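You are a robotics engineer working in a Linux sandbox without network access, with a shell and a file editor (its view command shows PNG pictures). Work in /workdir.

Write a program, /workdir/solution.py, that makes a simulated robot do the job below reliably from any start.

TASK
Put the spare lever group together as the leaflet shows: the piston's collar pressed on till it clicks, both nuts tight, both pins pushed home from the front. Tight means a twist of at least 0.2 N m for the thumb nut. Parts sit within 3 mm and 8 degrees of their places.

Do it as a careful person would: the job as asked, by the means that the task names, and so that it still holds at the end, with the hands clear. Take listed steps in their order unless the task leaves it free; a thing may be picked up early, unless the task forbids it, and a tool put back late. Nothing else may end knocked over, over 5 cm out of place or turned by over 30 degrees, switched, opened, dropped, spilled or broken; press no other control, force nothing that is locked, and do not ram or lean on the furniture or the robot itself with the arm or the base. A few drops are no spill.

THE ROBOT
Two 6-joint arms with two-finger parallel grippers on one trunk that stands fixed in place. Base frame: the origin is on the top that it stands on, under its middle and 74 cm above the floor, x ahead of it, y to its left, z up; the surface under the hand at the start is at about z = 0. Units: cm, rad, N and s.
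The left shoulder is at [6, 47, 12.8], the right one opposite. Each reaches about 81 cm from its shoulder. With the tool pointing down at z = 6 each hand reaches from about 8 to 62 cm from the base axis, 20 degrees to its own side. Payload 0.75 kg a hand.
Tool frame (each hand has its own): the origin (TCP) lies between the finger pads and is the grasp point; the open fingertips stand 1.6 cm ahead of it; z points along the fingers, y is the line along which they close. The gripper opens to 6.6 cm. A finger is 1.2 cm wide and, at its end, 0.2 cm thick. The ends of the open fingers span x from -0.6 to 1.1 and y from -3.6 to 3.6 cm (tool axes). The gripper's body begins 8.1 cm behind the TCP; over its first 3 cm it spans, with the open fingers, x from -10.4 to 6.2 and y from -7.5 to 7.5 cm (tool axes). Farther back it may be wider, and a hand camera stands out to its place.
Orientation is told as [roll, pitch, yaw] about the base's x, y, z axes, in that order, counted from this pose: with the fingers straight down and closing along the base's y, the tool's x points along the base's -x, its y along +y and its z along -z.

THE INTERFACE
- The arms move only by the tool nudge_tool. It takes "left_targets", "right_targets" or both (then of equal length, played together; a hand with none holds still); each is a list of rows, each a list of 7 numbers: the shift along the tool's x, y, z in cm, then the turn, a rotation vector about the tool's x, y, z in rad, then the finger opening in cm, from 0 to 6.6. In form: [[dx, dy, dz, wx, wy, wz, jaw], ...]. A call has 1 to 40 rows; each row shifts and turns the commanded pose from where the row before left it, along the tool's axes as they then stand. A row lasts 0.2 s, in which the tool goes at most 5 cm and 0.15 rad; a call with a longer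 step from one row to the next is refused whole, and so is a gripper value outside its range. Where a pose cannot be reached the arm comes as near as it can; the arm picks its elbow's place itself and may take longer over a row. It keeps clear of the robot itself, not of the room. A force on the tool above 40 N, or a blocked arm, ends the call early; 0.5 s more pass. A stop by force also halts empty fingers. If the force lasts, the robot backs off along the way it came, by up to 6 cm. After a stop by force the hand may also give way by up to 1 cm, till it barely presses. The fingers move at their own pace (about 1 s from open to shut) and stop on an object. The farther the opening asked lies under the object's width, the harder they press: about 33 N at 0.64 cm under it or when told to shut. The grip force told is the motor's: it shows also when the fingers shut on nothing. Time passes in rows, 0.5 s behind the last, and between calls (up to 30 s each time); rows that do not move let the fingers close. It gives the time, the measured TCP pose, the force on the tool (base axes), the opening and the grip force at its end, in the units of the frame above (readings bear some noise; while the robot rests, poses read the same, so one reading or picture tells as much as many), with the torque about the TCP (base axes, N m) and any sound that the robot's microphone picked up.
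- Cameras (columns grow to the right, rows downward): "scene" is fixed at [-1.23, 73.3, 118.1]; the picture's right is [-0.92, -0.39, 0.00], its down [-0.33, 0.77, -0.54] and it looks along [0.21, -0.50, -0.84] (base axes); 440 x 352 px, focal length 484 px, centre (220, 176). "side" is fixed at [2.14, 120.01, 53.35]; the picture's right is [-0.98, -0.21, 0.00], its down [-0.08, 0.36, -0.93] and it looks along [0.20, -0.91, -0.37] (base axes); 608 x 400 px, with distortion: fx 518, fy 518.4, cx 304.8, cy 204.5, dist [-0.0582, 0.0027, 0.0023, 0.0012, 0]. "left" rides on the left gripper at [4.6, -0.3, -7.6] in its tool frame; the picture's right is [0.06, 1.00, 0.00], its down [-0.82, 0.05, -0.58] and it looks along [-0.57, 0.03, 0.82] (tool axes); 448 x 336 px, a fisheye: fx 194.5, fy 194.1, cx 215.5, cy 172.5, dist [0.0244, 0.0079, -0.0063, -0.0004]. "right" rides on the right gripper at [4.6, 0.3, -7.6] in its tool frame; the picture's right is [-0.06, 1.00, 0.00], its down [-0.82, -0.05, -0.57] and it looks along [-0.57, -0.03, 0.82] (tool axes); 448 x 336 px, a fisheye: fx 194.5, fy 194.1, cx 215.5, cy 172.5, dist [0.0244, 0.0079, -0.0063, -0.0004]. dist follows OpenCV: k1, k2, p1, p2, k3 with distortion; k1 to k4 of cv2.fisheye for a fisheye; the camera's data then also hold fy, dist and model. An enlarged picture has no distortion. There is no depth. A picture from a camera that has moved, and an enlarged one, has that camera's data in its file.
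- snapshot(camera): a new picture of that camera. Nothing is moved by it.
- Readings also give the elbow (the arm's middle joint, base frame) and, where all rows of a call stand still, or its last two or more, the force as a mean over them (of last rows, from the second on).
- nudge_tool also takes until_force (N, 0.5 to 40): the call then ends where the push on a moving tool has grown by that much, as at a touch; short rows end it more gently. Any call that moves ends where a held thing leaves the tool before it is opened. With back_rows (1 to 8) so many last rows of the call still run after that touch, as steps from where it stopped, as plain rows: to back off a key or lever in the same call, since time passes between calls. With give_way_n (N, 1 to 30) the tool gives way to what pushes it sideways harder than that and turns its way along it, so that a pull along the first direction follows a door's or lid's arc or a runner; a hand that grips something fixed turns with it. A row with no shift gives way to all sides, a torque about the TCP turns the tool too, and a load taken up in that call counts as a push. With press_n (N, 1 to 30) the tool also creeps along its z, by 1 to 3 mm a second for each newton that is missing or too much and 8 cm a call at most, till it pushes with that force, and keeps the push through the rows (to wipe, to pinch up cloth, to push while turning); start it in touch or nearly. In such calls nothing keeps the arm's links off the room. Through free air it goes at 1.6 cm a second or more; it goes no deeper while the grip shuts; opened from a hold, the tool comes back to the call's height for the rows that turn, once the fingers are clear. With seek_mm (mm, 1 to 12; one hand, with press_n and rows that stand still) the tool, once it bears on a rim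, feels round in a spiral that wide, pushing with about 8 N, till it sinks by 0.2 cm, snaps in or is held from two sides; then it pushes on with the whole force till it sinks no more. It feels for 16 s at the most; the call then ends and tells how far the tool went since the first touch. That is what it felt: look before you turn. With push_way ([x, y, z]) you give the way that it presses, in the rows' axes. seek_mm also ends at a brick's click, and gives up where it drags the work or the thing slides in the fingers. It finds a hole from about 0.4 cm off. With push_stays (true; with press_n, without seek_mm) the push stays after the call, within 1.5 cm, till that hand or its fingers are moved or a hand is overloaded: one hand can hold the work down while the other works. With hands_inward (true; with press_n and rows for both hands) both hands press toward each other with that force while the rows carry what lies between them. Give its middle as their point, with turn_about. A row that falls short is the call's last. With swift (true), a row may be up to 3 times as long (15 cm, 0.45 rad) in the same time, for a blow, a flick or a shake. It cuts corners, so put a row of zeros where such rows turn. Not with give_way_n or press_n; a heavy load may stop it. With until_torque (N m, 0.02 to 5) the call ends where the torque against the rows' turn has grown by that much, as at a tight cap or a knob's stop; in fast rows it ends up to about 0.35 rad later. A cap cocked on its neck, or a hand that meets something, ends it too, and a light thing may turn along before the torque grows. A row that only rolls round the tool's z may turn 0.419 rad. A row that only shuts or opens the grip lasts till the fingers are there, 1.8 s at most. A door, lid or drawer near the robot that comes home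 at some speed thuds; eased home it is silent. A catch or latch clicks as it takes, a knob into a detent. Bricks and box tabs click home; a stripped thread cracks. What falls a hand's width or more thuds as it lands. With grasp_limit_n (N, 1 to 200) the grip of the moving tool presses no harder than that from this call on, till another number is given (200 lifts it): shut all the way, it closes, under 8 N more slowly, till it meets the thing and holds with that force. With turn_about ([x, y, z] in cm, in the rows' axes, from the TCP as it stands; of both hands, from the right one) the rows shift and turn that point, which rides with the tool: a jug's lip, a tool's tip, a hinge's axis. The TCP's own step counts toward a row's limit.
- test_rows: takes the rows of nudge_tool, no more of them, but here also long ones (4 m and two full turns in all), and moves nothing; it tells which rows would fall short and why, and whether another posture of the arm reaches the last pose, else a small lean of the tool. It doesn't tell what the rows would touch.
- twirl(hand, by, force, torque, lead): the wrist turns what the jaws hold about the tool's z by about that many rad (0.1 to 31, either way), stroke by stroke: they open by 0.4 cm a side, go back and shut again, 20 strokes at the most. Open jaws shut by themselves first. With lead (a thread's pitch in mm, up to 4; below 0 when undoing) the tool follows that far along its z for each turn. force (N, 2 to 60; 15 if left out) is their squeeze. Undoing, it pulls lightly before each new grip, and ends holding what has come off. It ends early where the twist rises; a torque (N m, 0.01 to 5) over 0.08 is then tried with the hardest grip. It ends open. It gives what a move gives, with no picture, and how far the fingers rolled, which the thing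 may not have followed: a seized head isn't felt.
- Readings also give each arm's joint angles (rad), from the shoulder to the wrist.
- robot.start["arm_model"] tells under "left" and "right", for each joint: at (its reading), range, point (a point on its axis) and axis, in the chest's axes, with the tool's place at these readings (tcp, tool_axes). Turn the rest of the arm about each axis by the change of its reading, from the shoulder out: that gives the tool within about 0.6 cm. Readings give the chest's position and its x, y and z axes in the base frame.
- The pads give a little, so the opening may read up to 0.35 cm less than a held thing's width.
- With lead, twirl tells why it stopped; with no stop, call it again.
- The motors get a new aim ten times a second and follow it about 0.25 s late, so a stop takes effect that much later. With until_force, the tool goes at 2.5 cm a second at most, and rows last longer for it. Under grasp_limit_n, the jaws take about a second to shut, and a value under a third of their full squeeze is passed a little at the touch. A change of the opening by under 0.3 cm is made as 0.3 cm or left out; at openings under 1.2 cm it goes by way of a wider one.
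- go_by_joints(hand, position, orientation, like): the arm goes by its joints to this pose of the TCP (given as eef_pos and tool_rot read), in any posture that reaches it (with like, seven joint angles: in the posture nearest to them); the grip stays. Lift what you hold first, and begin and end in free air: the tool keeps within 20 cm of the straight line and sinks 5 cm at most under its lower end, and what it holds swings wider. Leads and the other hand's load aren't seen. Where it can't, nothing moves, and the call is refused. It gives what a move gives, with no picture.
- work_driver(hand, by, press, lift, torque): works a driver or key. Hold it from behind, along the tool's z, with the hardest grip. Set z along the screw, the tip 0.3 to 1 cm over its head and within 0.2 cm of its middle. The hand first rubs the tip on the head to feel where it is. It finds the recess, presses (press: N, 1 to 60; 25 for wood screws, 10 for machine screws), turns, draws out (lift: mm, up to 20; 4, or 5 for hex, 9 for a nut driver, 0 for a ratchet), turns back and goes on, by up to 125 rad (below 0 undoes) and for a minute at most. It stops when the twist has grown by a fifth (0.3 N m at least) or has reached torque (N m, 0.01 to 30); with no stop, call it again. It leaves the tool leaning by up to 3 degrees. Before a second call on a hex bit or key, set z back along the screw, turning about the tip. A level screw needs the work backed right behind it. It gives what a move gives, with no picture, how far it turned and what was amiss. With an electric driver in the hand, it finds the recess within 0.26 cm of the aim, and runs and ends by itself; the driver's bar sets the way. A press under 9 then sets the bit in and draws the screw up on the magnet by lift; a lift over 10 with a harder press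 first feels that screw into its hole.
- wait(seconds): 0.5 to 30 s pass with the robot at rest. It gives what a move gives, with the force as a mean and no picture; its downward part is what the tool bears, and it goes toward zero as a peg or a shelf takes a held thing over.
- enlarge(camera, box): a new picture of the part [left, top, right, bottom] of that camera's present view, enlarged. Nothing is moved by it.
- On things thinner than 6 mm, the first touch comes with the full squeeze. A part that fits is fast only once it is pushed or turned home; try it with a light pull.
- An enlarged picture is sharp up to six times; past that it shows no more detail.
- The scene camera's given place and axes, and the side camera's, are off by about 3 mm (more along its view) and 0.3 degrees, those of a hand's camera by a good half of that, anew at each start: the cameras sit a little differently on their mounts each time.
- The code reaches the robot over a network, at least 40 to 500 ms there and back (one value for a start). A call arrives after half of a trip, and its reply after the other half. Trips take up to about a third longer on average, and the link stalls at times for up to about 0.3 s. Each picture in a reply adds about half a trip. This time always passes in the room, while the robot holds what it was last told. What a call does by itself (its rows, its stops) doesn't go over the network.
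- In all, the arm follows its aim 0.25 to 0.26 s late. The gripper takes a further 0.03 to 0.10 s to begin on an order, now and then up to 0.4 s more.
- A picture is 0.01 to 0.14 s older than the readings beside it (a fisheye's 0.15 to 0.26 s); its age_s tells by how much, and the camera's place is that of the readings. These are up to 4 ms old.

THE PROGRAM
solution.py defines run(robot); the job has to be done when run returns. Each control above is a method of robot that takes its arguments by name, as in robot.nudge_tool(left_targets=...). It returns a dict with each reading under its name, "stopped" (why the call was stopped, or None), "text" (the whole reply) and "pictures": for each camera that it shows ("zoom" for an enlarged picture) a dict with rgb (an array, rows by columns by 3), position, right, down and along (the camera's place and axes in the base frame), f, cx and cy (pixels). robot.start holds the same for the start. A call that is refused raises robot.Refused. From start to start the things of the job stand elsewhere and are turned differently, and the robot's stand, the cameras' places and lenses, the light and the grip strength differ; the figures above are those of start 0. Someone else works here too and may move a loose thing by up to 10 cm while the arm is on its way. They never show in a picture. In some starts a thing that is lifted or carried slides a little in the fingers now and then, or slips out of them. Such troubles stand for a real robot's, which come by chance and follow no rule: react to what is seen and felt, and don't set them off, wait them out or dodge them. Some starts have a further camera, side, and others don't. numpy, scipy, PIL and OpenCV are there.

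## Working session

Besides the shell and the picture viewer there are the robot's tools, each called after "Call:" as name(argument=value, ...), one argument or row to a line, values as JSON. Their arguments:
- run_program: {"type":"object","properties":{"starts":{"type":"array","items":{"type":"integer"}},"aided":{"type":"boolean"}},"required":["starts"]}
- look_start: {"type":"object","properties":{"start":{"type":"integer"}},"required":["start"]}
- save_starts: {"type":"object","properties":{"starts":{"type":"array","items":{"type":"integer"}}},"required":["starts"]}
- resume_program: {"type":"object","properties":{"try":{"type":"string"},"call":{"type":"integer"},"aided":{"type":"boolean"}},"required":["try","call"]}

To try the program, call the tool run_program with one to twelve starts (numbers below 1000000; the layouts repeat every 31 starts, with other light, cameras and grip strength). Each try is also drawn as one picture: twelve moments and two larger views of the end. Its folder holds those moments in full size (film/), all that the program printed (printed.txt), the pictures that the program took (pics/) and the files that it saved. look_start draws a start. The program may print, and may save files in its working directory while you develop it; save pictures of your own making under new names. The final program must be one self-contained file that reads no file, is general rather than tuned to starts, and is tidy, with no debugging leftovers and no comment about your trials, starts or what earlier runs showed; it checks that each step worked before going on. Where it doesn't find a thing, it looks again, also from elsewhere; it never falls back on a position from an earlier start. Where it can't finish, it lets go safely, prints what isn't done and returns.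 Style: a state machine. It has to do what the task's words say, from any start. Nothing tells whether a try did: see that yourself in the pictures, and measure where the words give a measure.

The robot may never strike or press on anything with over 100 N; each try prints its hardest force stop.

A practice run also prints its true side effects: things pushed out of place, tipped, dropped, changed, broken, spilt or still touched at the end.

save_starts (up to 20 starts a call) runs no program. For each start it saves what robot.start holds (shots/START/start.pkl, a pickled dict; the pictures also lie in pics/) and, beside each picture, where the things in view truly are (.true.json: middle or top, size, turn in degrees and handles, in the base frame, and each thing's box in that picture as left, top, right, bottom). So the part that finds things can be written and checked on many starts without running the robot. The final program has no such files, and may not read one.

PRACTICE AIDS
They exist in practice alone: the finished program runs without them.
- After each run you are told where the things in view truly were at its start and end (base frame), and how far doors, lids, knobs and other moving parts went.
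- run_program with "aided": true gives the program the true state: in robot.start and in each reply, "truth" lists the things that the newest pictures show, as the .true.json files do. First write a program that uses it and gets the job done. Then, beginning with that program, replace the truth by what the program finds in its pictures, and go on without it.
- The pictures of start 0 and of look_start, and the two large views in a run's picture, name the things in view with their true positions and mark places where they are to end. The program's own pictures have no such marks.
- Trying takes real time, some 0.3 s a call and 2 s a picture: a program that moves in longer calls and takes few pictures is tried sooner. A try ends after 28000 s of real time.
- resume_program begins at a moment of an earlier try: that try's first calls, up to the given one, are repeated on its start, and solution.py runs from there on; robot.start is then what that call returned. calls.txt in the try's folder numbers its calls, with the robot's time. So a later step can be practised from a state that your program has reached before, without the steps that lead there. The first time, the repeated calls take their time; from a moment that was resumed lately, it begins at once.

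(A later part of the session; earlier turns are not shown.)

```bash
cd /workdir && cat src/a_geom.py src/b_shapes.py src/c_parts.py
```

```text
import itertools
import math
from functools import partial

import cv2
import numpy as np
from scipy import ndimage
from scipy.spatial import ConvexHull
from scipy.spatial.transform import Rotation

# ---------------------------------------------------------------- geometry (cm, rad)

EYE = np.eye(3)
UP = np.array([0.0, 0.0, 1.0])
DOWNWARD = np.diag([-1.0, 1.0, -1.0])
CUBE = np.array(list(itertools.product((-1.0, 1.0), repeat=3)))


def rot(v):
    return cv2.Rodrigues(np.asarray(v, float).reshape(3, 1))[0]


def rotvec(R):
    return Rotation.from_matrix(R).as_rotvec()


def rot_x(a):
    c, s = math.cos(a), math.sin(a)
    return np.array([[1.0, 0, 0], [0, c, -s], [0, s, c]])


def rot_y(a):
    c, s = math.cos(a), math.sin(a)
    return np.array([[c, 0, s], [0, 1.0, 0], [-s, 0, c]])


def rot_z(a):
    c, s = math.cos(a), math.sin(a)
    return np.array([[c, -s, 0], [s, c, 0], [0, 0, 1.0]])


def frame(R=EYE, p=(0, 0, 0)):
    M = np.eye(4)
    M[:3, :3] = R
    M[:3, 3] = p
    return M


def shift(x=0.0, y=0.0, z=0.0):
    return frame(EYE, (x, y, z))


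def flat(x, y, z=0.0, yaw=0.0):
    return frame(rot_z(yaw), (x, y, z))


def inv(M):
    return frame(M[:3, :3].T, -M[:3, :3].T @ M[:3, 3])


def carry(M, points):
    return np.asarray(points, float) @ M[:3, :3].T + M[:3, 3]


def yaw_of(M):
    return math.atan2(M[1, 0] - M[0, 1], M[0, 0] + M[1, 1])


def tilt_of(M):
    return math.acos(min(1.0, max(-1.0, M[2, 2])))


def wrap(a, period=2 * math.pi):
    return (a + period / 2) % period - period / 2


def norm(v):
    return float(np.linalg.norm(v))


def unit(v):
    v = np.asarray(v, float)
    return v / np.maximum(np.linalg.norm(v, axis=-1, keepdims=True), 1e-12)


def skew(v):
    return np.array([[0, -v[2], v[1]], [v[2], 0, -v[0]], [-v[1], v[0], 0.0]])


def nudged(M, step):
    """The pose M shifted by step[:3] and turned by step[3:] about its origin, in its parent's axes."""
    return frame(rot(step[3:]) @ M[:3, :3], M[:3, 3] + step[:3])


def gap(M, goal):
    """The step for which nudged(M, step) is the goal."""
    return np.r_[goal[:3, 3] - M[:3, 3], rotvec(goal[:3, :3] @ M[:3, :3].T)]


def blend(A, B, t):
    return nudged(A, gap(A, B) * t)


def turn_onto(a, b):
    """The least rotation that takes the direction a to the direction b."""
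    axis = np.cross(a, b)
    return rot(unit(axis) * math.atan2(norm(axis), float(np.dot(a, b))))


# ---------------------------------------------------------------- shapes: their edges, and what they hide

class Lathe:
    """A surface of revolution about the z axis of `at`, from a profile of (radius, z) points.

    `mute` lists the profile points whose circles are not drawn; `walls` lists the
    profile segments that show an outline (all, if left out).
    """

    def __init__(self, profile, at=np.eye(4), mute=(), walls=None, tag=""):
        self.profile, self.at, self.tag = np.array(profile, float), at, tag
        self.back, self.mute = np.linalg.inv(at), mute
        self.walls = range(len(profile) - 1) if walls is None else walls

    def edges(self, eye, step):
        points, tangents = [], []
        for i, (r, z) in enumerate(self.profile):
            if r > 0 and i not in self.mute:
                a = np.linspace(0, 2 * math.pi, max(12, int(2 * math.pi * r / step)), endpoint=False)
                points.append(np.c_[r * np.cos(a), r * np.sin(a), np.full(len(a), z)])
                tangents.append(np.c_[-np.sin(a), np.cos(a), 0 * a])
        e = carry(self.back, eye)
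        for i in self.walls:
            (r0, z0), (r1, z1) = self.profile[i], self.profile[i + 1]
            if abs(z1 - z0) < 0.25:
                continue
            c = (r0 + (r1 - r0) / (z1 - z0) * (e[2] - z0)) / max(math.hypot(e[0], e[1]), 1e-6)
            if abs(c) < 1:
                for a in math.atan2(e[1], e[0]) + np.array([1, -1]) * math.acos(c):
                    p, d = line_samples((r0 * math.cos(a), r0 * math.sin(a), z0),
                                        (r1 * math.cos(a), r1 * math.sin(a), z1), step)
                    points.append(p)
                    tangents.append(d)
        if not points:
            return np.zeros((0, 3)), np.zeros((0, 3))
        return carry(self.at, np.vstack(points)), np.vstack(tangents) @ self.at[:3, :3].T

    def hides(self, eye, points, last):
        e = carry(self.back, eye)
        d = carry(self.back, points) - e
        dd, ed, ee = d[:, 0] ** 2 + d[:, 1] ** 2, d[:, :2] @ e[:2], e[:2] @ e[:2]
        hidden = np.zeros(len(d), bool)
        if not (ee - ed ** 2 / (dd + 1e-12) < self.profile[:, 0].max() ** 2).any():
            return hidden
        for (r0, z0), (r1, z1) in zip(self.profile, self.profile[1:]):
            if abs(z1 - z0) < 1e-6:
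                t = (z0 - e[2]) / (d[:, 2] + 1e-12)
                r = np.sqrt(np.abs(ee + 2 * ed * t + dd * t * t))
                hidden |= (t > 0) & (t < last) & (r > min(r0, r1)) & (r < max(r0, r1))
                continue
            k = (r1 - r0) / (z1 - z0)
            m, n = r0 + k * (e[2] - z0), k * d[:, 2]
            a, b, c = dd - n * n + 1e-12, ed - m * n, ee - m * m
            disc = b * b - a * c
            root = np.sqrt(np.maximum(disc, 0))
            for t in ((-b - root) / a, (-b + root) / a):
                z = e[2] + t * d[:, 2]
                hidden |= (disc > 1e-7 * np.abs(b * b)) & (t > 0) & (t < last) & (z > min(z0, z1)) & (z < max(z0, z1))
        return hidden


class Hull:
    """A convex solid, given by its corners and by the lines on it that show as edges.

    `holes` are (centre, axis, radius) of round holes that one can look into.
    """

    def __init__(self, corners, lines=(), holes=(), at=np.eye(4), tag=""):
        self.corners, self.tag = carry(at, corners), tag
        self.lines = [carry(at, line) for line in lines]
        self.holes = [(carry(at, c), at[:3, :3] @ np.array(a, float), r) for c, a, r in holes]
        self.planes = np.unique(ConvexHull(self.corners).equations.round(6), axis=0)

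    def edges(self, eye, step):
        parts = [line_samples(a, b, step) for a, b in self.lines]
        if not parts:
            return np.zeros((0, 3)), np.zeros((0, 3))
        return np.vstack([p for p, _ in parts]), np.vstack([d for _, d in parts])

    def hides(self, eye, points, last):
        d = points - eye
        height = self.planes[:, :3] @ eye + self.planes[:, 3] + 0.004
        rate = d @ self.planes[:, :3].T + 1e-12
        t = -height / rate
        enter = np.where(rate < 0, t, 0).max(1)
        leave = np.where(rate > 0, t, 9e9).min(1)
        hidden = (enter < leave) & (enter < last)
        for centre, axis, radius in self.holes:
            off = eye + d * enter[:, None] - centre
            hidden &= np.linalg.norm(off - np.outer(off @ axis, axis), axis=1) > radius
        return hidden

    def distance(self, points):
        return (points @ self.planes[:, :3].T + self.planes[:, 3]).max(1)


def line_samples(a, b, step):
    a, b = np.array(a, float), np.array(b, float)
    n = max(1, int(round(norm(b - a) / step)))
    return a + np.outer((np.arange(n) + 0.5) / n, b - a), np.tile(unit(b - a), (n, 1))


def outline(x0, x1, y0, y1, r=0.0, n=4):
    """A rectangle with corners rounded by r."""
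    if r == 0:
        return [(x1, y1), (x0, y1), (x0, y0), (x1, y0)]
    centres = outline(x0 + r, x1 - r, y0 + r, y1 - r)
    return [(x + r * math.cos(a), y + r * math.sin(a)) for i, (x, y) in enumerate(centres)
            for a in np.linspace(i, i + 1, n + 1) * math.pi / 2]


def loop(corners):
    return list(zip(corners, corners[1:] + corners[:1]))


def prism(shape, z0, z1, at=np.eye(4), holes=(), top=None, draw="bts", tag=""):
    """A solid between `shape` at z0 and `top` at z1; `draw` picks its bottom, top and side edges."""
    low = [(x, y, z0) for x, y in shape]
    high = [(x, y, z1) for x, y in (top or shape)]
    lines = (loop(low) if "b" in draw else []) + (loop(high) if "t" in draw else [])
    if "s" in draw and len(shape) == 4:
        lines += list(zip(low, high))
    return Hull(low + high, lines, holes, at, tag)


def box(x0, x1, y0, y1, z0, z1, **more):
    return prism(outline(x0, x1, y0, y1), z0, z1, **more)


def bore(radius, chamfer, z0, z1, at=np.eye(4), tag=""):
    """The wall of a through hole with a chamfer at each end."""
    return Lathe([(radius + chamfer, z0), (radius, z0 + chamfer), (radius, z1 - chamfer), (radius + chamfer, z1)],
                 at, walls=(), tag=tag)


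def visible_edges(body, eye, step, blockers=()):
    """Points and tangents on the edges of a body (a list of shapes) that an eye sees, and the shape of each.

    `blockers` are (pose, body) of other things, in this body's frame.
    """
    parts = [shape.edges(eye, step) for shape in body]
    points, tangents = np.vstack([p for p, _ in parts]), np.vstack([d for _, d in parts])
    owner = np.concatenate([np.full(len(p), i) for i, (p, _) in enumerate(parts)])
    for pose, shapes, play in [(np.eye(4), body, 0.04)] + [(*blocker, 0.3) for blocker in blockers]:
        back = inv(pose)
        for shape in shapes:
            if len(points):
                last = 1 - play / np.linalg.norm(points - eye, axis=1)
                keep = ~shape.hides(carry(back, eye), carry(back, points), last)
                points, tangents, owner = points[keep], tangents[keep], owner[keep]
    return points, tangents, owner


# ---------------------------------------------------------------- solids, for keeping clear

def block(x0, x1, y0, y1, z0, z1, corner=0.0, hole=0.0, at=np.eye(4)):
    """A solid: its pose, and its half sizes, corner radius and the radius of a hole along its z."""
    middle = shift((x0 + x1) / 2, (y0 + y1) / 2, (z0 + z1) / 2)
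    return at @ middle, np.array([(x1 - x0) / 2, (y1 - y0) / 2, (z1 - z0) / 2, corner, hole])


def column(r, z0, z1, hole=0.0, at=np.eye(4)):
    return block(-r, r, -r, r, z0, z1, r, hole, at)


def posed(pose, solids):
    return [(pose @ at, size) for at, size in solids]


def skin(corners, spacing):
    """Points on the sides of a solid given by two matching loops of corners, and on its ends."""
    low, high = (np.array(c, float) for c in corners)
    levels = np.linspace(0, 1, int(math.ceil(np.linalg.norm(high - low, axis=1).max() / spacing)) + 1)
    points = []
    for t in levels:
        ring = low + (high - low) * t
        for a, b in zip(ring, np.roll(ring, -1, 0)):
            points.append(np.linspace(a, b, int(math.ceil(norm(b - a) / spacing + 1e-6)), endpoint=False))
    for ring in (low, high):
        n = int(math.ceil(max(norm(ring[1] - ring[0]), norm(ring[2] - ring[1])) / spacing)) + 1
        points += [np.linspace(a, b, n)[1:-1] for a, b in
                   zip(np.linspace(ring[0], ring[1], n)[1:-1], np.linspace(ring[3], ring[2], n)[1:-1])]
    return np.vstack(points)


def solid_skin(solid, spacing):
    at, (x, y, z, corner, hole) = solid
    points = skin([[(a, b, h) for a, b in outline(-x, x, -y, y)] for h in (-z, z)], spacing)
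    core = np.clip(points[:, :2], [corner - x, corner - y], [x - corner, y - corner])
    off = points[:, :2] - core
    points[:, :2] = core + off * np.minimum(1, corner / (np.linalg.norm(off, axis=1, keepdims=True) + 1e-9))
    return carry(at, points[np.hypot(points[:, 0], points[:, 1]) >= hole])


class Room:
    """Solids, the table and other clutter, with the distance from points to the nearest of them."""

    def __init__(self, solids, clutter=None, table=True):
        self.back = np.array([inv(at)[:3] for at, _ in solids]).reshape(-1, 3, 4)
        self.size = np.array([size for _, size in solids]).reshape(-1, 5)
        self.clutter, self.table = clutter, table

    def distance(self, points, within=6.0):
        nearest = np.minimum(points[:, 2], within) if self.table else np.full(len(points), within)
        if self.clutter:
            nearest = np.minimum(nearest, self.clutter.distance(points))
        middle = (points.min(0) + points.max(0)) / 2
        span = norm(points.max(0) - middle) + within
        near = np.linalg.norm(np.maximum(np.abs(self.back @ np.r_[middle, 1]) - self.size[:, :3], 0), axis=1) < span
        if near.any():
            local = np.abs(self.back[near, :, :3] @ points.T + self.back[near, :, 3:])
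            x, y, z, corner, hole = self.size[near].T[:, :, None]
            across = outside(local[:, 0] - x + corner, local[:, 1] - y + corner) - corner
            across = np.where(hole > 0, np.maximum(across, hole - np.hypot(local[:, 0], local[:, 1])), across)
            nearest = np.minimum(nearest, outside(across, local[:, 2] - z).min(0))
        return nearest


def outside(a, b):
    """The signed distance to the quadrant in which a and b are both below zero."""
    return np.hypot(np.maximum(a, 0), np.maximum(b, 0)) + np.minimum(np.maximum(a, b), 0)


# ---------------------------------------------------------------- the parts, each in its own frame

class Kind:
    """A kind of part: the shapes that show, the solids to keep clear of, and its symmetry about z (0: round)."""

    def __init__(self, name, body, solids, symmetry):
        self.name, self.body, self.solids, self.symmetry = name, body, solids, symmetry
        self.points = np.vstack([solid_skin(s, 0.9) for s in solids])
        self.low, self.high = self.points.min(0), self.points.max(0)
        self.middle = (self.low + self.high) / 2
        self.radius = float(np.linalg.norm(self.points - self.middle, axis=1).max())


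ALONG_X, ALONG_Y = frame(rot_y(math.pi / 2)), frame(rot_x(-math.pi / 2))
FRONT = np.array([0.0, -1.0, 0.0])  # the side of the head's label, and of the pins' heads on the board
POST_X, STUD_Y, STUD_TOP, PIVOT_Z, ROD_TOP = -4.8, 4.6, 11.52, 14.8, 15.8


def tongue(x, hole_z):
    """The flat end with a cross hole that the post and the piston rod have."""
    flats = outline(x - 0.68, x + 0.68, -0.4, 0.4)
    return [prism(flats, hole_z - 0.8, hole_z + 0.68, holes=[((x, 0, hole_z), (0, 1, 0), 0.435)], tag="tongue"),
            prism(flats, hole_z + 0.68, hole_z + 1, top=outline(x - 0.5, x + 0.5, -0.22, 0.22), draw="ts", tag="tongue"),
            bore(0.343, 0.08, -0.4, 0.4, shift(x, 0, hole_z) @ ALONG_Y, tag="tongue")]


def ring(inner, outer, c, squash=0.0):
    """A ring with chamfers, squashed along its y by a share of its width."""
    return [Lathe([(inner, c), (inner, 0.8 - c), (inner + c, 0.8), (outer - c, 0.8), (outer, 0.8 - c), (outer, c),
                   (outer - c, 0), (inner + c, 0), (inner, c)], np.diag([1, 1 - squash, 1, 1]),
                  walls=(4,), mute=(6, 7, 8))]


def seal_body(width=4.8):
    return ring(1.45, 2.4, 0.08, max(0.0, 1 - (width + 0.05) / 4.8))


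def cheek(y0, y1):
    pivots = (0.0, POST_X)
    return [prism(outline(-6.0, 2.6, -0.8, 0.8, 0.27, 2), y0, y1, ALONG_Y,
                  holes=[((x, 0, 0), (0, 0, 1), 0.435) for x in pivots]),
            *(bore(0.344, 0.08, y0, y1, shift(x) @ ALONG_Y) for x in pivots)]


HEAD = Kind(
    "group head",
    [box(-6.56, 14.58, -5.35, 5.35, 0, 1.2),
     box(4.8, 10.86, -4.31, -2.9, 1.1, 1.22, draw="t", tag="label"),
     Lathe([(3.9, 1.2), (3.9, 2.24), (3.4, 2.74), (3.4, 8.12)], mute=(0, 2, 3), walls=()),
     prism(outline(-3.5, 3.5, -5.8, 5.8, 1.58), 8.12, 9.12, holes=[((0, 0, 0), (0, 0, 1), 2.865)]),
     Lathe([(2.855, 9.12), (2.745, 9.01), (2.745, 3.0)], mute=(2,), walls=()),
     *(Lathe([(0.38, 9.12), (0.38, STUD_TOP - 0.08), (0.3, STUD_TOP), (0, STUD_TOP)], shift(0, y))
       for y in (STUD_Y, -STUD_Y)),
     Lathe([(0.795, 1.2), (0.795, 14.0), (0, 14.0)], shift(POST_X), mute=(0,)),
     *tongue(POST_X, PIVOT_Z),
     box(11.55, 13.51, -1.27, 1.27, 1.2, 13.58)],
    [block(-6.56, 14.58, -5.35, 5.35, 0, 1.2), column(3.9, 1.2, 8.12, 2.745),
     block(-3.5, 3.5, -5.8, 5.8, 8.12, 9.12, 1.58, 2.745),
     column(0.38, 9.12, STUD_TOP, at=shift(0, STUD_Y)), column(0.38, 9.12, STUD_TOP, at=shift(0, -STUD_Y)),
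     column(0.8, 1.2, 14.0, at=shift(POST_X)), block(POST_X - 0.68, POST_X + 0.68, -0.4, 0.4, 14.0, ROD_TOP),
     block(11.55, 13.51, -1.27, 1.27, 1.2, 13.58)], 1)
BOARD_BLOCKS = [(-11.5, 11.5, -13, 13, 0, 0.8), (1, 10, 0, 2.03, 0.8, 4.82), (-9.52, -2.56, 7.34, 10.71, 0.8, 3.03),
                (6, 8.48, 7.34, 10.71, 0.8, 2.75), (-10, -3.05, -0.37, 0.37, 0.8, 1.8), (-10, -3.05, -5.37, -4.63, 0.8, 1.8)]
BOARD = Kind("parts board", [box(*b) for b in BOARD_BLOCKS], [block(*b) for b in BOARD_BLOCKS], 1)
LINER = Kind(
    "liner",
    [Lathe([(2.42, 0), (2.42, 6.27), (2.55, 6.4), (3.0, 6.4), (3.0, 6.1), (2.715, 6.1), (2.715, 0.15), (2.565, 0),
            (2.42, 0)], walls=(3, 5), mute=(7, 8))],
    [column(2.715, 0, 6.1, 2.42), column(3.0, 6.1, 6.4, 2.42)], 0)
PISTON = Kind(
    "piston",
    [Lathe([(0, 0), (2.35, 0), (2.35, 0.78), (1.39, 0.78), (1.39, 2.98), (1.19, 3.18), (0.795, 3.18)], tag="foot"),
     Lathe([(0.795, 3.18), (0.795, 10.93), (0.725, 11.0), (0, 11.0)], mute=(0,), tag="rod"),
     *tongue(0, 11.8)],
    [column(2.35, 0, 0.8), column(1.39, 0.8, 3.2), column(0.8, 3.2, 11.0), block(-0.68, 0.68, -0.4, 0.4, 11.0, 12.8)], 2)
SEAL = Kind("seal", seal_body(), [column(2.4, 0, 0.8, 1.45)], 0)
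SPACER = Kind("spacer ring", ring(1.43, 2.3, 0.087), [column(2.3, 0, 0.8, 1.43)], 0)
COLLAR = Kind(
    "collar",
    [Lathe([(0.828, 0), (0.828, 1.6), (1.25, 1.6), (1.35, 1.5), (1.35, 0.4), (2.2, 0.4), (2.2, 0), (0.828, 0)],
           walls=(3, 5), mute=(7,))],
    [column(2.2, 0, 0.4, 0.83), column(1.35, 0.4, 1.6, 0.83)], 0)
COVER_HOLES = [(0, 0.845), (STUD_Y, 0.454), (-STUD_Y, 0.454)]
COVER = Kind(
    "cover",
    [prism(outline(-2.9, 2.9, -5.8, 5.8, 1.39), 0, 1, holes=[((0, y, 0), (0, 0, 1), r + 0.125) for y, r in COVER_HOLES]),
     *(bore(r, 0.115, 0, 1, shift(0, y)) for y, r in COVER_HOLES)],
    [block(-2.9, 2.9, -5.8, 5.8, 0, 1, 1.39, 0.845)], 2)
NUT = Kind("thumb nut", [Lathe([(0, 0), (1.28, 0), (1.28, 1.5), (1.2, 1.6), (0, 1.6)], mute=(2,))],
           [column(1.3, 0, 1.6)], 0)
LEVER = Kind(
    "lever",
    [*cheek(0.44, 0.84), *cheek(-0.84, -0.44), box(-4.08, -3.52, -0.44, 0.44, -0.8, 0.8),
     box(0.73, 2.6, -0.44, 0.44, -0.8, 0.8), Lathe([(0.48, 2.6), (0.48, 8.02)], ALONG_X),
     Lathe([(0, 8.02), (0.77, 8.02), (1.08, 9.19), (1.08, 16.02), (0.68, 16.84), (0, 16.84)], ALONG_X, mute=(2, 3))],
    [block(-6.0, 2.6, -0.84, 0.84, -0.8, 0.8), column(0.48, 2.6, 8.02, at=ALONG_X),
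     column(1.1, 8.02, 16.84, at=ALONG_X)], 1)
PIN = Kind(
    "pin",
    [Lathe([(0, -1.6), (0.61, -1.6), (0.69, -1.52), (0.69, 0), (0.3, 0)], mute=(2,), tag="head"),
     Lathe([(0.3, 0), (0.3, 2.2), (0.12, 2.5), (0, 2.5)], mute=(0, 1), tag="shaft")],
    [column(0.69, -1.6, 0), column(0.3, 0, 2.5)], 0)

# Where the board keeps its parts.
ON_BOARD = [(COVER, shift(-6.54, -2.49, 1.8)), (LEVER, shift(-5.35, 9.03, 3.9)),
            (PIN, shift(2.97, -0.05, 3.37) @ ALONG_Y), (PIN, shift(8.0, -0.05, 3.37) @ ALONG_Y)]
BOARD_TOP = 0.8


# ---------------------------------------------------------------- the hand, in the tool's frame

JAW_MAX = 6.6
PINCH = np.array([0.385, 0.0, 1.575])  # between the ends of the fingertips
FINGER_LOOPS = [[(x, y, z) for x, y in outline(*span)] for z, span in (
    (1.575, (-0.117, 0.888, -0.008, 0.15)), (-3.5, (-1.95, 1.82, 0.51, 2.62)), (-5.0, (-2.6, 2.4, 0.65, 2.8)),
    (-7.8, (-2.0, 2.0, 0.75, 2.8)))]
PALM = [block(-2.4, 2.4, -7.5, 7.5, -10.1, -7.7), block(2.4, 6.2, -1.4, 1.4, -9.8, -7.0),
        block(-11.0, -2.4, -2.3, 2.3, -14.5, -8.1), block(-3.2, 3.2, -3.5, 3.5, -22.0, -10.1)]
FINGER_SKIN = np.vstack([skin(FINGER_LOOPS[i:i + 2], spacing) for i, spacing in enumerate((0.5, 0.9, 1.2))])
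PALM_SKIN = np.vstack([solid_skin(s, 1.6) for s in PALM])


def finger_points(width):
    side = FINGER_SKIN + (0, width / 2, 0)
    return np.vstack([side, side * (1, -1, 1)])


def finger_body(width):
    """The fingers as the hand's camera sees them."""
    body = []
    for sign in (1, -1):
        tip, root = ([(x, sign * (y + width / 2), z) for x, y, z in ring] for ring in FINGER_LOOPS[:2])
        half = [np.add(a, b) / 2 for a, b in zip(tip, root)]
        body.append(Hull(tip + root, [(tip[2], tip[3]), (tip[0], half[0]), (tip[2], half[2])]))
    return body
```

```bash
cd /workdir && cat src/d_vision.py src/e_belief.py
```

```text
# ---------------------------------------------------------------- pictures, and fitting shapes to their edges

class Picture:
    """A camera's picture with its lens; `pose` is the camera's place as the robot tells it."""

    BINS = 8

    def __init__(self, data):
        self.rgb = np.asarray(data["rgb"])
        self.height, self.width = self.rgb.shape[:2]
        self.f = np.array([data["f"], data.get("fy", data["f"])], float)
        self.centre = np.array([data["cx"], data["cy"]], float)
        self.lens, self.dist = data.get("model"), np.array(data.get("dist", ()), float)
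        u, _, vt = np.linalg.svd(np.array([data["right"], data["down"], data["along"]], float).T)
        self.pose = frame(u @ vt, data["position"])
        self._gradient, self._maps = None, {}

    def project(self, points):
        """Pixels (whole numbers at their middles) of points given in the camera's axes."""
        points = np.asarray(points, float)
        xy, z = points[..., :2], points[..., 2:]
        if self.lens == "fisheye":
            r = np.linalg.norm(xy, axis=-1, keepdims=True) + 1e-9
            a = np.minimum(np.arctan2(r, z), 1.6)
            xy = xy / r * a * (1 + sum(k * a ** (2 * i + 2) for i, k in enumerate(self.dist)))
        else:
            xy = xy / np.maximum(z, 0.05)
            if len(self.dist):
                k1, k2, p1, p2, k3 = self.dist
                x, y = xy[..., :1], xy[..., 1:]
                s = np.minimum(x * x + y * y, 2.0)
                xy = xy * (1 + k1 * s + k2 * s * s + k3 * s ** 3) + np.concatenate(
                    [2 * p1 * x * y + p2 * (s + 2 * x * x), p1 * (s + 2 * y * y) + 2 * p2 * x * y], -1)
        return xy * self.f + self.centre - 0.5

    def shows(self, uv, margin=3):
        inside = ((uv[..., 0] > margin) & (uv[..., 0] < self.width - 1 - margin)
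                  & (uv[..., 1] > margin) & (uv[..., 1] < self.height - 1 - margin))
        if self.lens == "fisheye":
            inside &= np.linalg.norm((uv - self.centre) / self.f, axis=-1) < 1.08
        return inside

    @property
    def gradient(self):
        """Colour gradients along the columns and rows, with the darks stretched."""
        if self._gradient is None:
            image = cv2.GaussianBlur(np.sqrt(self.rgb.astype(np.float32) + 8) * 22, (0, 0), 0.7)
            self._gradient = [cv2.Sobel(image, cv2.CV_32F, i, 1 - i, ksize=3, scale=1 / 8) for i in (1, 0)]
        return self._gradient

    def edge_maps(self, blur):
        """For each direction, how near each pixel is to an edge that runs across it, from 0 to 1."""
        if blur not in self._maps:
            gx, gy = self.gradient
            xx, yy, xy = (gx * gx).sum(2), (gy * gy).sum(2), (gx * gy).sum(2)
            angle = 0.5 * np.arctan2(2 * xy, xx - yy)
            power = np.sqrt(xx + yy)
            power = power ** 2 / (power ** 2 + 5.0 ** 2) * (power >= 0.8 * cv2.dilate(power, np.ones((3, 3))))
            disc = cv2.getStructuringElement(cv2.MORPH_ELLIPSE, (2 * int(blur) + 1,) * 2)
            maps = []
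            for b in range(self.BINS):
                off = wrap(angle - b * math.pi / self.BINS, math.pi)
                near = cv2.dilate((power * np.exp(-(off / 0.33) ** 2)).astype(np.float32), disc)
                maps.append(cv2.GaussianBlur(near, (0, 0), 0.6 * blur))
            self._maps[blur] = np.array(maps)
        return self._maps[blur]

    def edges_across(self, uv, normal, reach):
        """The strength, from 0 to 1, and the exact offset of the edges on each normal within reach."""
        offsets = np.arange(-reach - 1, reach + 2, dtype=np.float32)
        along = np.c_[-normal[:, 1], normal[:, 0]]
        spots = uv[:, None] + normal[:, None] * offsets[None, :, None]
        gx, gy = (sum(cv2.remap(g, (spots + along[:, None] * s).astype(np.float32), None, cv2.INTER_LINEAR)
                      for s in (-1.5, 0, 1.5)) / 3 for g in self.gradient)
        nx, ny = normal[:, 0, None, None], normal[:, 1, None, None]
        across = np.linalg.norm(gx * nx + gy * ny, axis=2)
        aside = np.linalg.norm(gy * nx - gx * ny, axis=2)[:, 1:-1]
        before, here, after = across[:, :-2], across[:, 1:-1], across[:, 2:]
        peak = (here > before) & (here >= after)
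        fine = 0.5 * (before - after) / np.minimum(before - 2 * here + after, -1e-6)
        strength = peak * here ** 2 / (here ** 2 + 4.0 ** 2) * np.exp(-(np.arctan2(aside, here) / 0.45) ** 2)
        strength *= (here / (here + 25.0)) ** 0.3 * 1.25
        return np.minimum(strength, 1), offsets[1:-1] + np.clip(fine, -0.5, 0.5)


class Fit:
    """A body's pose in a camera's axes, what the edges tell about it, and how well they match."""

    def __init__(self, pose, info, score, count, by_shape):
        self.pose, self.info, self.score, self.count, self.by_shape = pose, info, score, count, by_shape


def edge_samples(picture, body, pose, blockers, spacing, most=900):
    """Evenly spread points on the body's edges that the picture should show."""
    eye = inv(pose)[:3, 3]
    pixel = max(norm(pose[:3, 3]), 6.0) / picture.f[0]
    points, tangents, owner = visible_edges(body, eye, max(0.05, spacing * pixel),
                                            [(inv(pose) @ M, b) for M, b in blockers])
    uv, _, length = project_edges(picture, pose, points, tangents)
    keep = np.flatnonzero(picture.shows(uv) & (carry(pose, points)[:, 2] > 1) & (length * pixel > 0.2))
    if len(keep) > most:
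        keep = keep[np.linspace(0, len(keep) - 1, most).astype(int)]
    return points[keep], tangents[keep], owner[keep]


def project_edges(picture, pose, points, tangents):
    uv = picture.project(carry(pose, points))
    run = (picture.project(carry(pose, points + 0.01 * tangents)) - uv) / 0.01
    return uv, unit(np.c_[-run[:, 1], run[:, 0]]), np.linalg.norm(run, axis=1)


def edge_slopes(picture, pose, points, normal):
    """How far each point moves along its normal, in pixels, for a step of the pose."""
    where = carry(pose, points)
    uv = picture.project(where)
    slope = np.stack([((picture.project(where + 1e-3 * e) - uv) * normal).sum(1) / 1e-3 for e in EYE], 1)
    return np.c_[slope, np.cross(where - pose[:3, 3], slope)]


def match_edges(picture, uv, normal, sigma):
    """For each point: the offset to its edge, the weight of that, and how sure the match is."""
    strength, offset = picture.edges_across(uv, normal, int(math.ceil(3 * sigma)))
    near = strength * np.exp(-0.5 * (offset / sigma) ** 2)
    total = near.sum(1)
    return (near * offset).sum(1) / (total + 1e-9), total / (total + 0.15), near.max(1)


def refine(picture, body, pose, guess, spread, blockers=(), sigmas=(4, 2.5, 1.5, 1.0)):
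    """Pull the pose onto the picture's edges; `guess` with its covariance `spread` holds what they leave open."""
    prior = np.linalg.inv(spread)
    for sigma in sigmas:
        points, tangents, owner = edge_samples(picture, body, pose, blockers, 4)
        if len(points) < 8:
            return None
        for _ in range(4):
            uv, normal, _ = project_edges(picture, pose, points, tangents)
            offset, weight, sure = match_edges(picture, uv, normal, sigma)
            slopes = edge_slopes(picture, pose, points, normal)
            weight = weight / (1.2 ** 2 + sigma ** 2)
            info = slopes.T @ (slopes * weight[:, None])
            step = np.linalg.solve(info + prior, slopes.T @ (weight * offset) * 1.3 + prior @ gap(pose, guess))
            pose = nudged(pose, step)
            if np.abs(slopes @ step).max() < 0.1 * sigma:
                break
    by_shape = {}
    for tag in {shape.tag for shape in body}:
        mine = np.array([shape.tag == tag for shape in body])[owner]
        by_shape[tag] = (float(sure[mine].mean()) if mine.any() else 0.0, int(mine.sum()))
    return Fit(pose, info, float(sure.mean()), len(points), by_shape)


def slide(picture, body, pose, spread, blockers, tries):
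    """Slide the body's outline over the picture as far as `spread` allows; gives the best places with their scores."""
    points, tangents, _ = edge_samples(picture, body, pose, blockers, 7, 260)
    if len(points) < 8:
        return []
    uv, normal, _ = project_edges(picture, pose, points, tangents)
    moves = np.stack([edge_slopes(picture, pose, points, np.tile(e, (len(points), 1))).mean(0) for e in np.eye(2)])
    wander = moves @ spread @ moves.T + np.eye(2)
    reach = np.minimum(3 * np.sqrt(np.diag(wander)), 130)
    pitch = max(1, int(round(reach.max() / 28)))
    du, dv = (np.arange(-(r // pitch), r // pitch + 1).astype(int) * pitch for r in reach)
    maps = picture.edge_maps(max(2, pitch))
    bins = np.round(np.arctan2(normal[:, 1], normal[:, 0]) / math.pi * picture.BINS).astype(int) % picture.BINS
    u, v = np.round(uv[:, :1]).astype(int) + du, np.round(uv[:, 1:]).astype(int) + dv
    inside = ((v >= 0) & (v < picture.height))[:, :, None] & ((u >= 0) & (u < picture.width))[:, None, :]
    values = maps[bins[:, None, None], v.clip(0, picture.height - 1)[:, :, None], u.clip(0, picture.width - 1)[:, None, :]]
    offsets = np.stack(np.meshgrid(du, dv), -1)
    score = np.where(inside, values, 0.25).mean(0) - 0.004 * (offsets @ np.linalg.inv(wander) * offsets).sum(-1)
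    score = score.astype(np.float32)
    peaks = np.argwhere(score >= cv2.dilate(score, np.ones((5, 5))))
    peaks = sorted(peaks, key=lambda p: -score[p[0], p[1]])[:tries]
    gain = spread @ moves.T @ np.linalg.inv(wander)
    return [(float(score[i, j]), nudged(pose, gain @ offsets[i, j])) for i, j in peaks]


def locate(picture, body, guess, spread, blockers=(), starts=None, tries=3):
    """The best fit of a body near a guess, in the camera's axes; None if the picture does not show it."""
    if starts is None:
        starts = [guess] + [nudged(guess, sign * s) for s in unsure_steps(picture, body, guess, spread)
                            for sign in (1, -1)]
    found = sorted((c for pose in starts for c in slide(picture, body, pose, spread, blockers, 2)), key=lambda c: -c[0])
    fits = [refine(picture, body, pose, guess, spread, blockers) for _, pose in found[:tries]]
    fits = [f for f in fits if f]
    prior = np.linalg.inv(spread)
    return max(fits, key=lambda f: f.score - 0.002 * gap(f.pose, guess) @ prior @ gap(f.pose, guess), default=None)


def unsure_steps(picture, body, pose, spread):
    """Likely steps of the pose that change the outline by more than a slide."""
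    points, tangents, _ = edge_samples(picture, body, pose, (), 10, 150)
    if len(points) < 8:
        return []
    slopes = [edge_slopes(picture, pose, points, np.tile(e, (len(points), 1))) for e in np.eye(2)]
    bend = np.vstack([s - s.mean(0) for s in slopes]) / math.sqrt(len(points))
    root = np.linalg.cholesky(spread)
    _, size, ways = np.linalg.svd(bend @ root, full_matrices=False)
    return [root @ way * k for s, way in zip(size[:3], ways) for k in ((0.8, 1.7) if s > 5 else (1.2,)) if s > 2]


# ---------------------------------------------------------------- what is believed about poses

def spread(across, up, tilt, turn):
    """A pose's covariance from the standard deviations of its shifts and turns."""
    return np.diag([across, across, up, tilt, tilt, turn]) ** 2


def lever_to(point, origin):
    """Takes a shift and a turn about `origin` to the shift of `point` and that turn."""
    A = np.eye(6)
    A[:3, 3:] = -skew(point - origin)
    return A


def in_axes(R):
    return np.kron(np.eye(2), R)


class Belief:
    """One Kalman filter over the arms' joint offsets, the cameras' mounts and the poses of the things."""

    def __init__(self):
        self.members, self.cov = [], np.zeros((0, 0))

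    def enrol(self, member):
        self.members.append(member)
        self.cov = np.pad(self.cov, (0, 6))
        return slice(len(self.cov) - 6, len(self.cov))

    def restart(self, member, cov):
        self.cov[member.slot] = self.cov[:, member.slot] = 0
        self.loosen(member, cov)

    def loosen(self, member, cov):
        self.cov[member.slot, member.slot] += cov

    def expect(self, camera, thing, size):
        """The thing's pose in the camera's axes, the covariance of that, and its slopes by the filter's state."""
        C, M = camera.world(), thing.world()
        slopes = in_axes(C[:3, :3].T) @ (thing.slopes(M[:3, 3]) - camera.slopes(M[:3, 3]))
        guess = inv(C) @ M
        wobble = lever_to(guess[:3, 3], np.zeros(3))
        noise = wobble @ spread(0.015, 0.015, 0.001, 0.001) @ wobble.T + np.diag([0.02] * 3 + [0.025 / size] * 3) ** 2
        return guess, slopes @ self.cov @ slopes.T + noise, slopes

    def learn(self, expected, fit):
        """Take in a fit that was made with the expected pose and its covariance as the prior."""
        guess, cov, slopes = expected
        gain = self.cov @ slopes.T
        step = gain @ np.linalg.solve(cov, gap(guess, fit.pose))
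        self.cov -= gain @ np.linalg.solve(np.eye(6) + fit.info @ cov, fit.info) @ gain.T
        self.cov = (self.cov + self.cov.T) / 2
        for member in self.members:
            member.correct(step[member.slot])


class Node:
    """Something with an uncertain pose in its holder's frame, or in the base frame if it has no holder."""

    def __init__(self, belief, pose, cov, holder=None):
        self.belief, self.slot = belief, belief.enrol(self)
        self.put(pose, cov, holder)

    def put(self, pose, cov, holder=None):
        self.pose, self.holder = pose, holder
        self.belief.restart(self, cov)

    def world(self):
        return self.holder.world() @ self.pose if self.holder else self.pose

    def slopes(self, point):
        """How a point that rides on this node shifts and turns for a step of the filter's state."""
        slopes = self.holder.slopes(point) if self.holder else np.zeros((6, len(self.belief.cov)))
        axes = self.holder.world()[:3, :3] if self.holder else EYE
        slopes[:, self.slot] += lever_to(point, self.world()[:3, 3]) @ in_axes(axes)
        return slopes

    def correct(self, step):
        self.pose = nudged(self.pose, step)


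class Thing(Node):
    """A part, lost until it is put somewhere; `berth` is the place that it has to be drawn out of, if any."""

    def __init__(self, belief, kind):
        super().__init__(belief, np.eye(4), np.zeros((6, 6)))
        self.kind, self.found, self.placed_once = kind, False, False

    def put(self, pose, cov, holder=None, berth=None):
        super().put(pose, cov, holder)
        self.found, self.placed_once, self.berth = True, True, berth

    @property
    def lost(self):
        return not self.found or isinstance(self.holder, Thing) and self.holder.lost

    def body(self):
        return seal_body(self.holder.width) if self.kind is SEAL and isinstance(self.holder, Arm) else self.kind.body

    def points(self):
        return carry(self.world(), self.kind.points)

    def middle(self):
        return carry(self.world(), self.kind.middle)

    def solids(self):
        return posed(self.world(), self.kind.solids)


class Camera(Node):
    """A camera, fixed or on a hand; `lens` is its picture from the start."""

    def __init__(self, belief, name, data, arm=None):
        self.name, self.lens, self.table_hue = name, Picture(data), None
        self.told = inv(arm.world()) @ self.lens.pose if arm else self.lens.pose
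        super().__init__(belief, self.told, spread(0.17, 0.17, 0.003, 0.003) if arm else spread(0.4, 0.5, 0.006, 0.006), arm)
```

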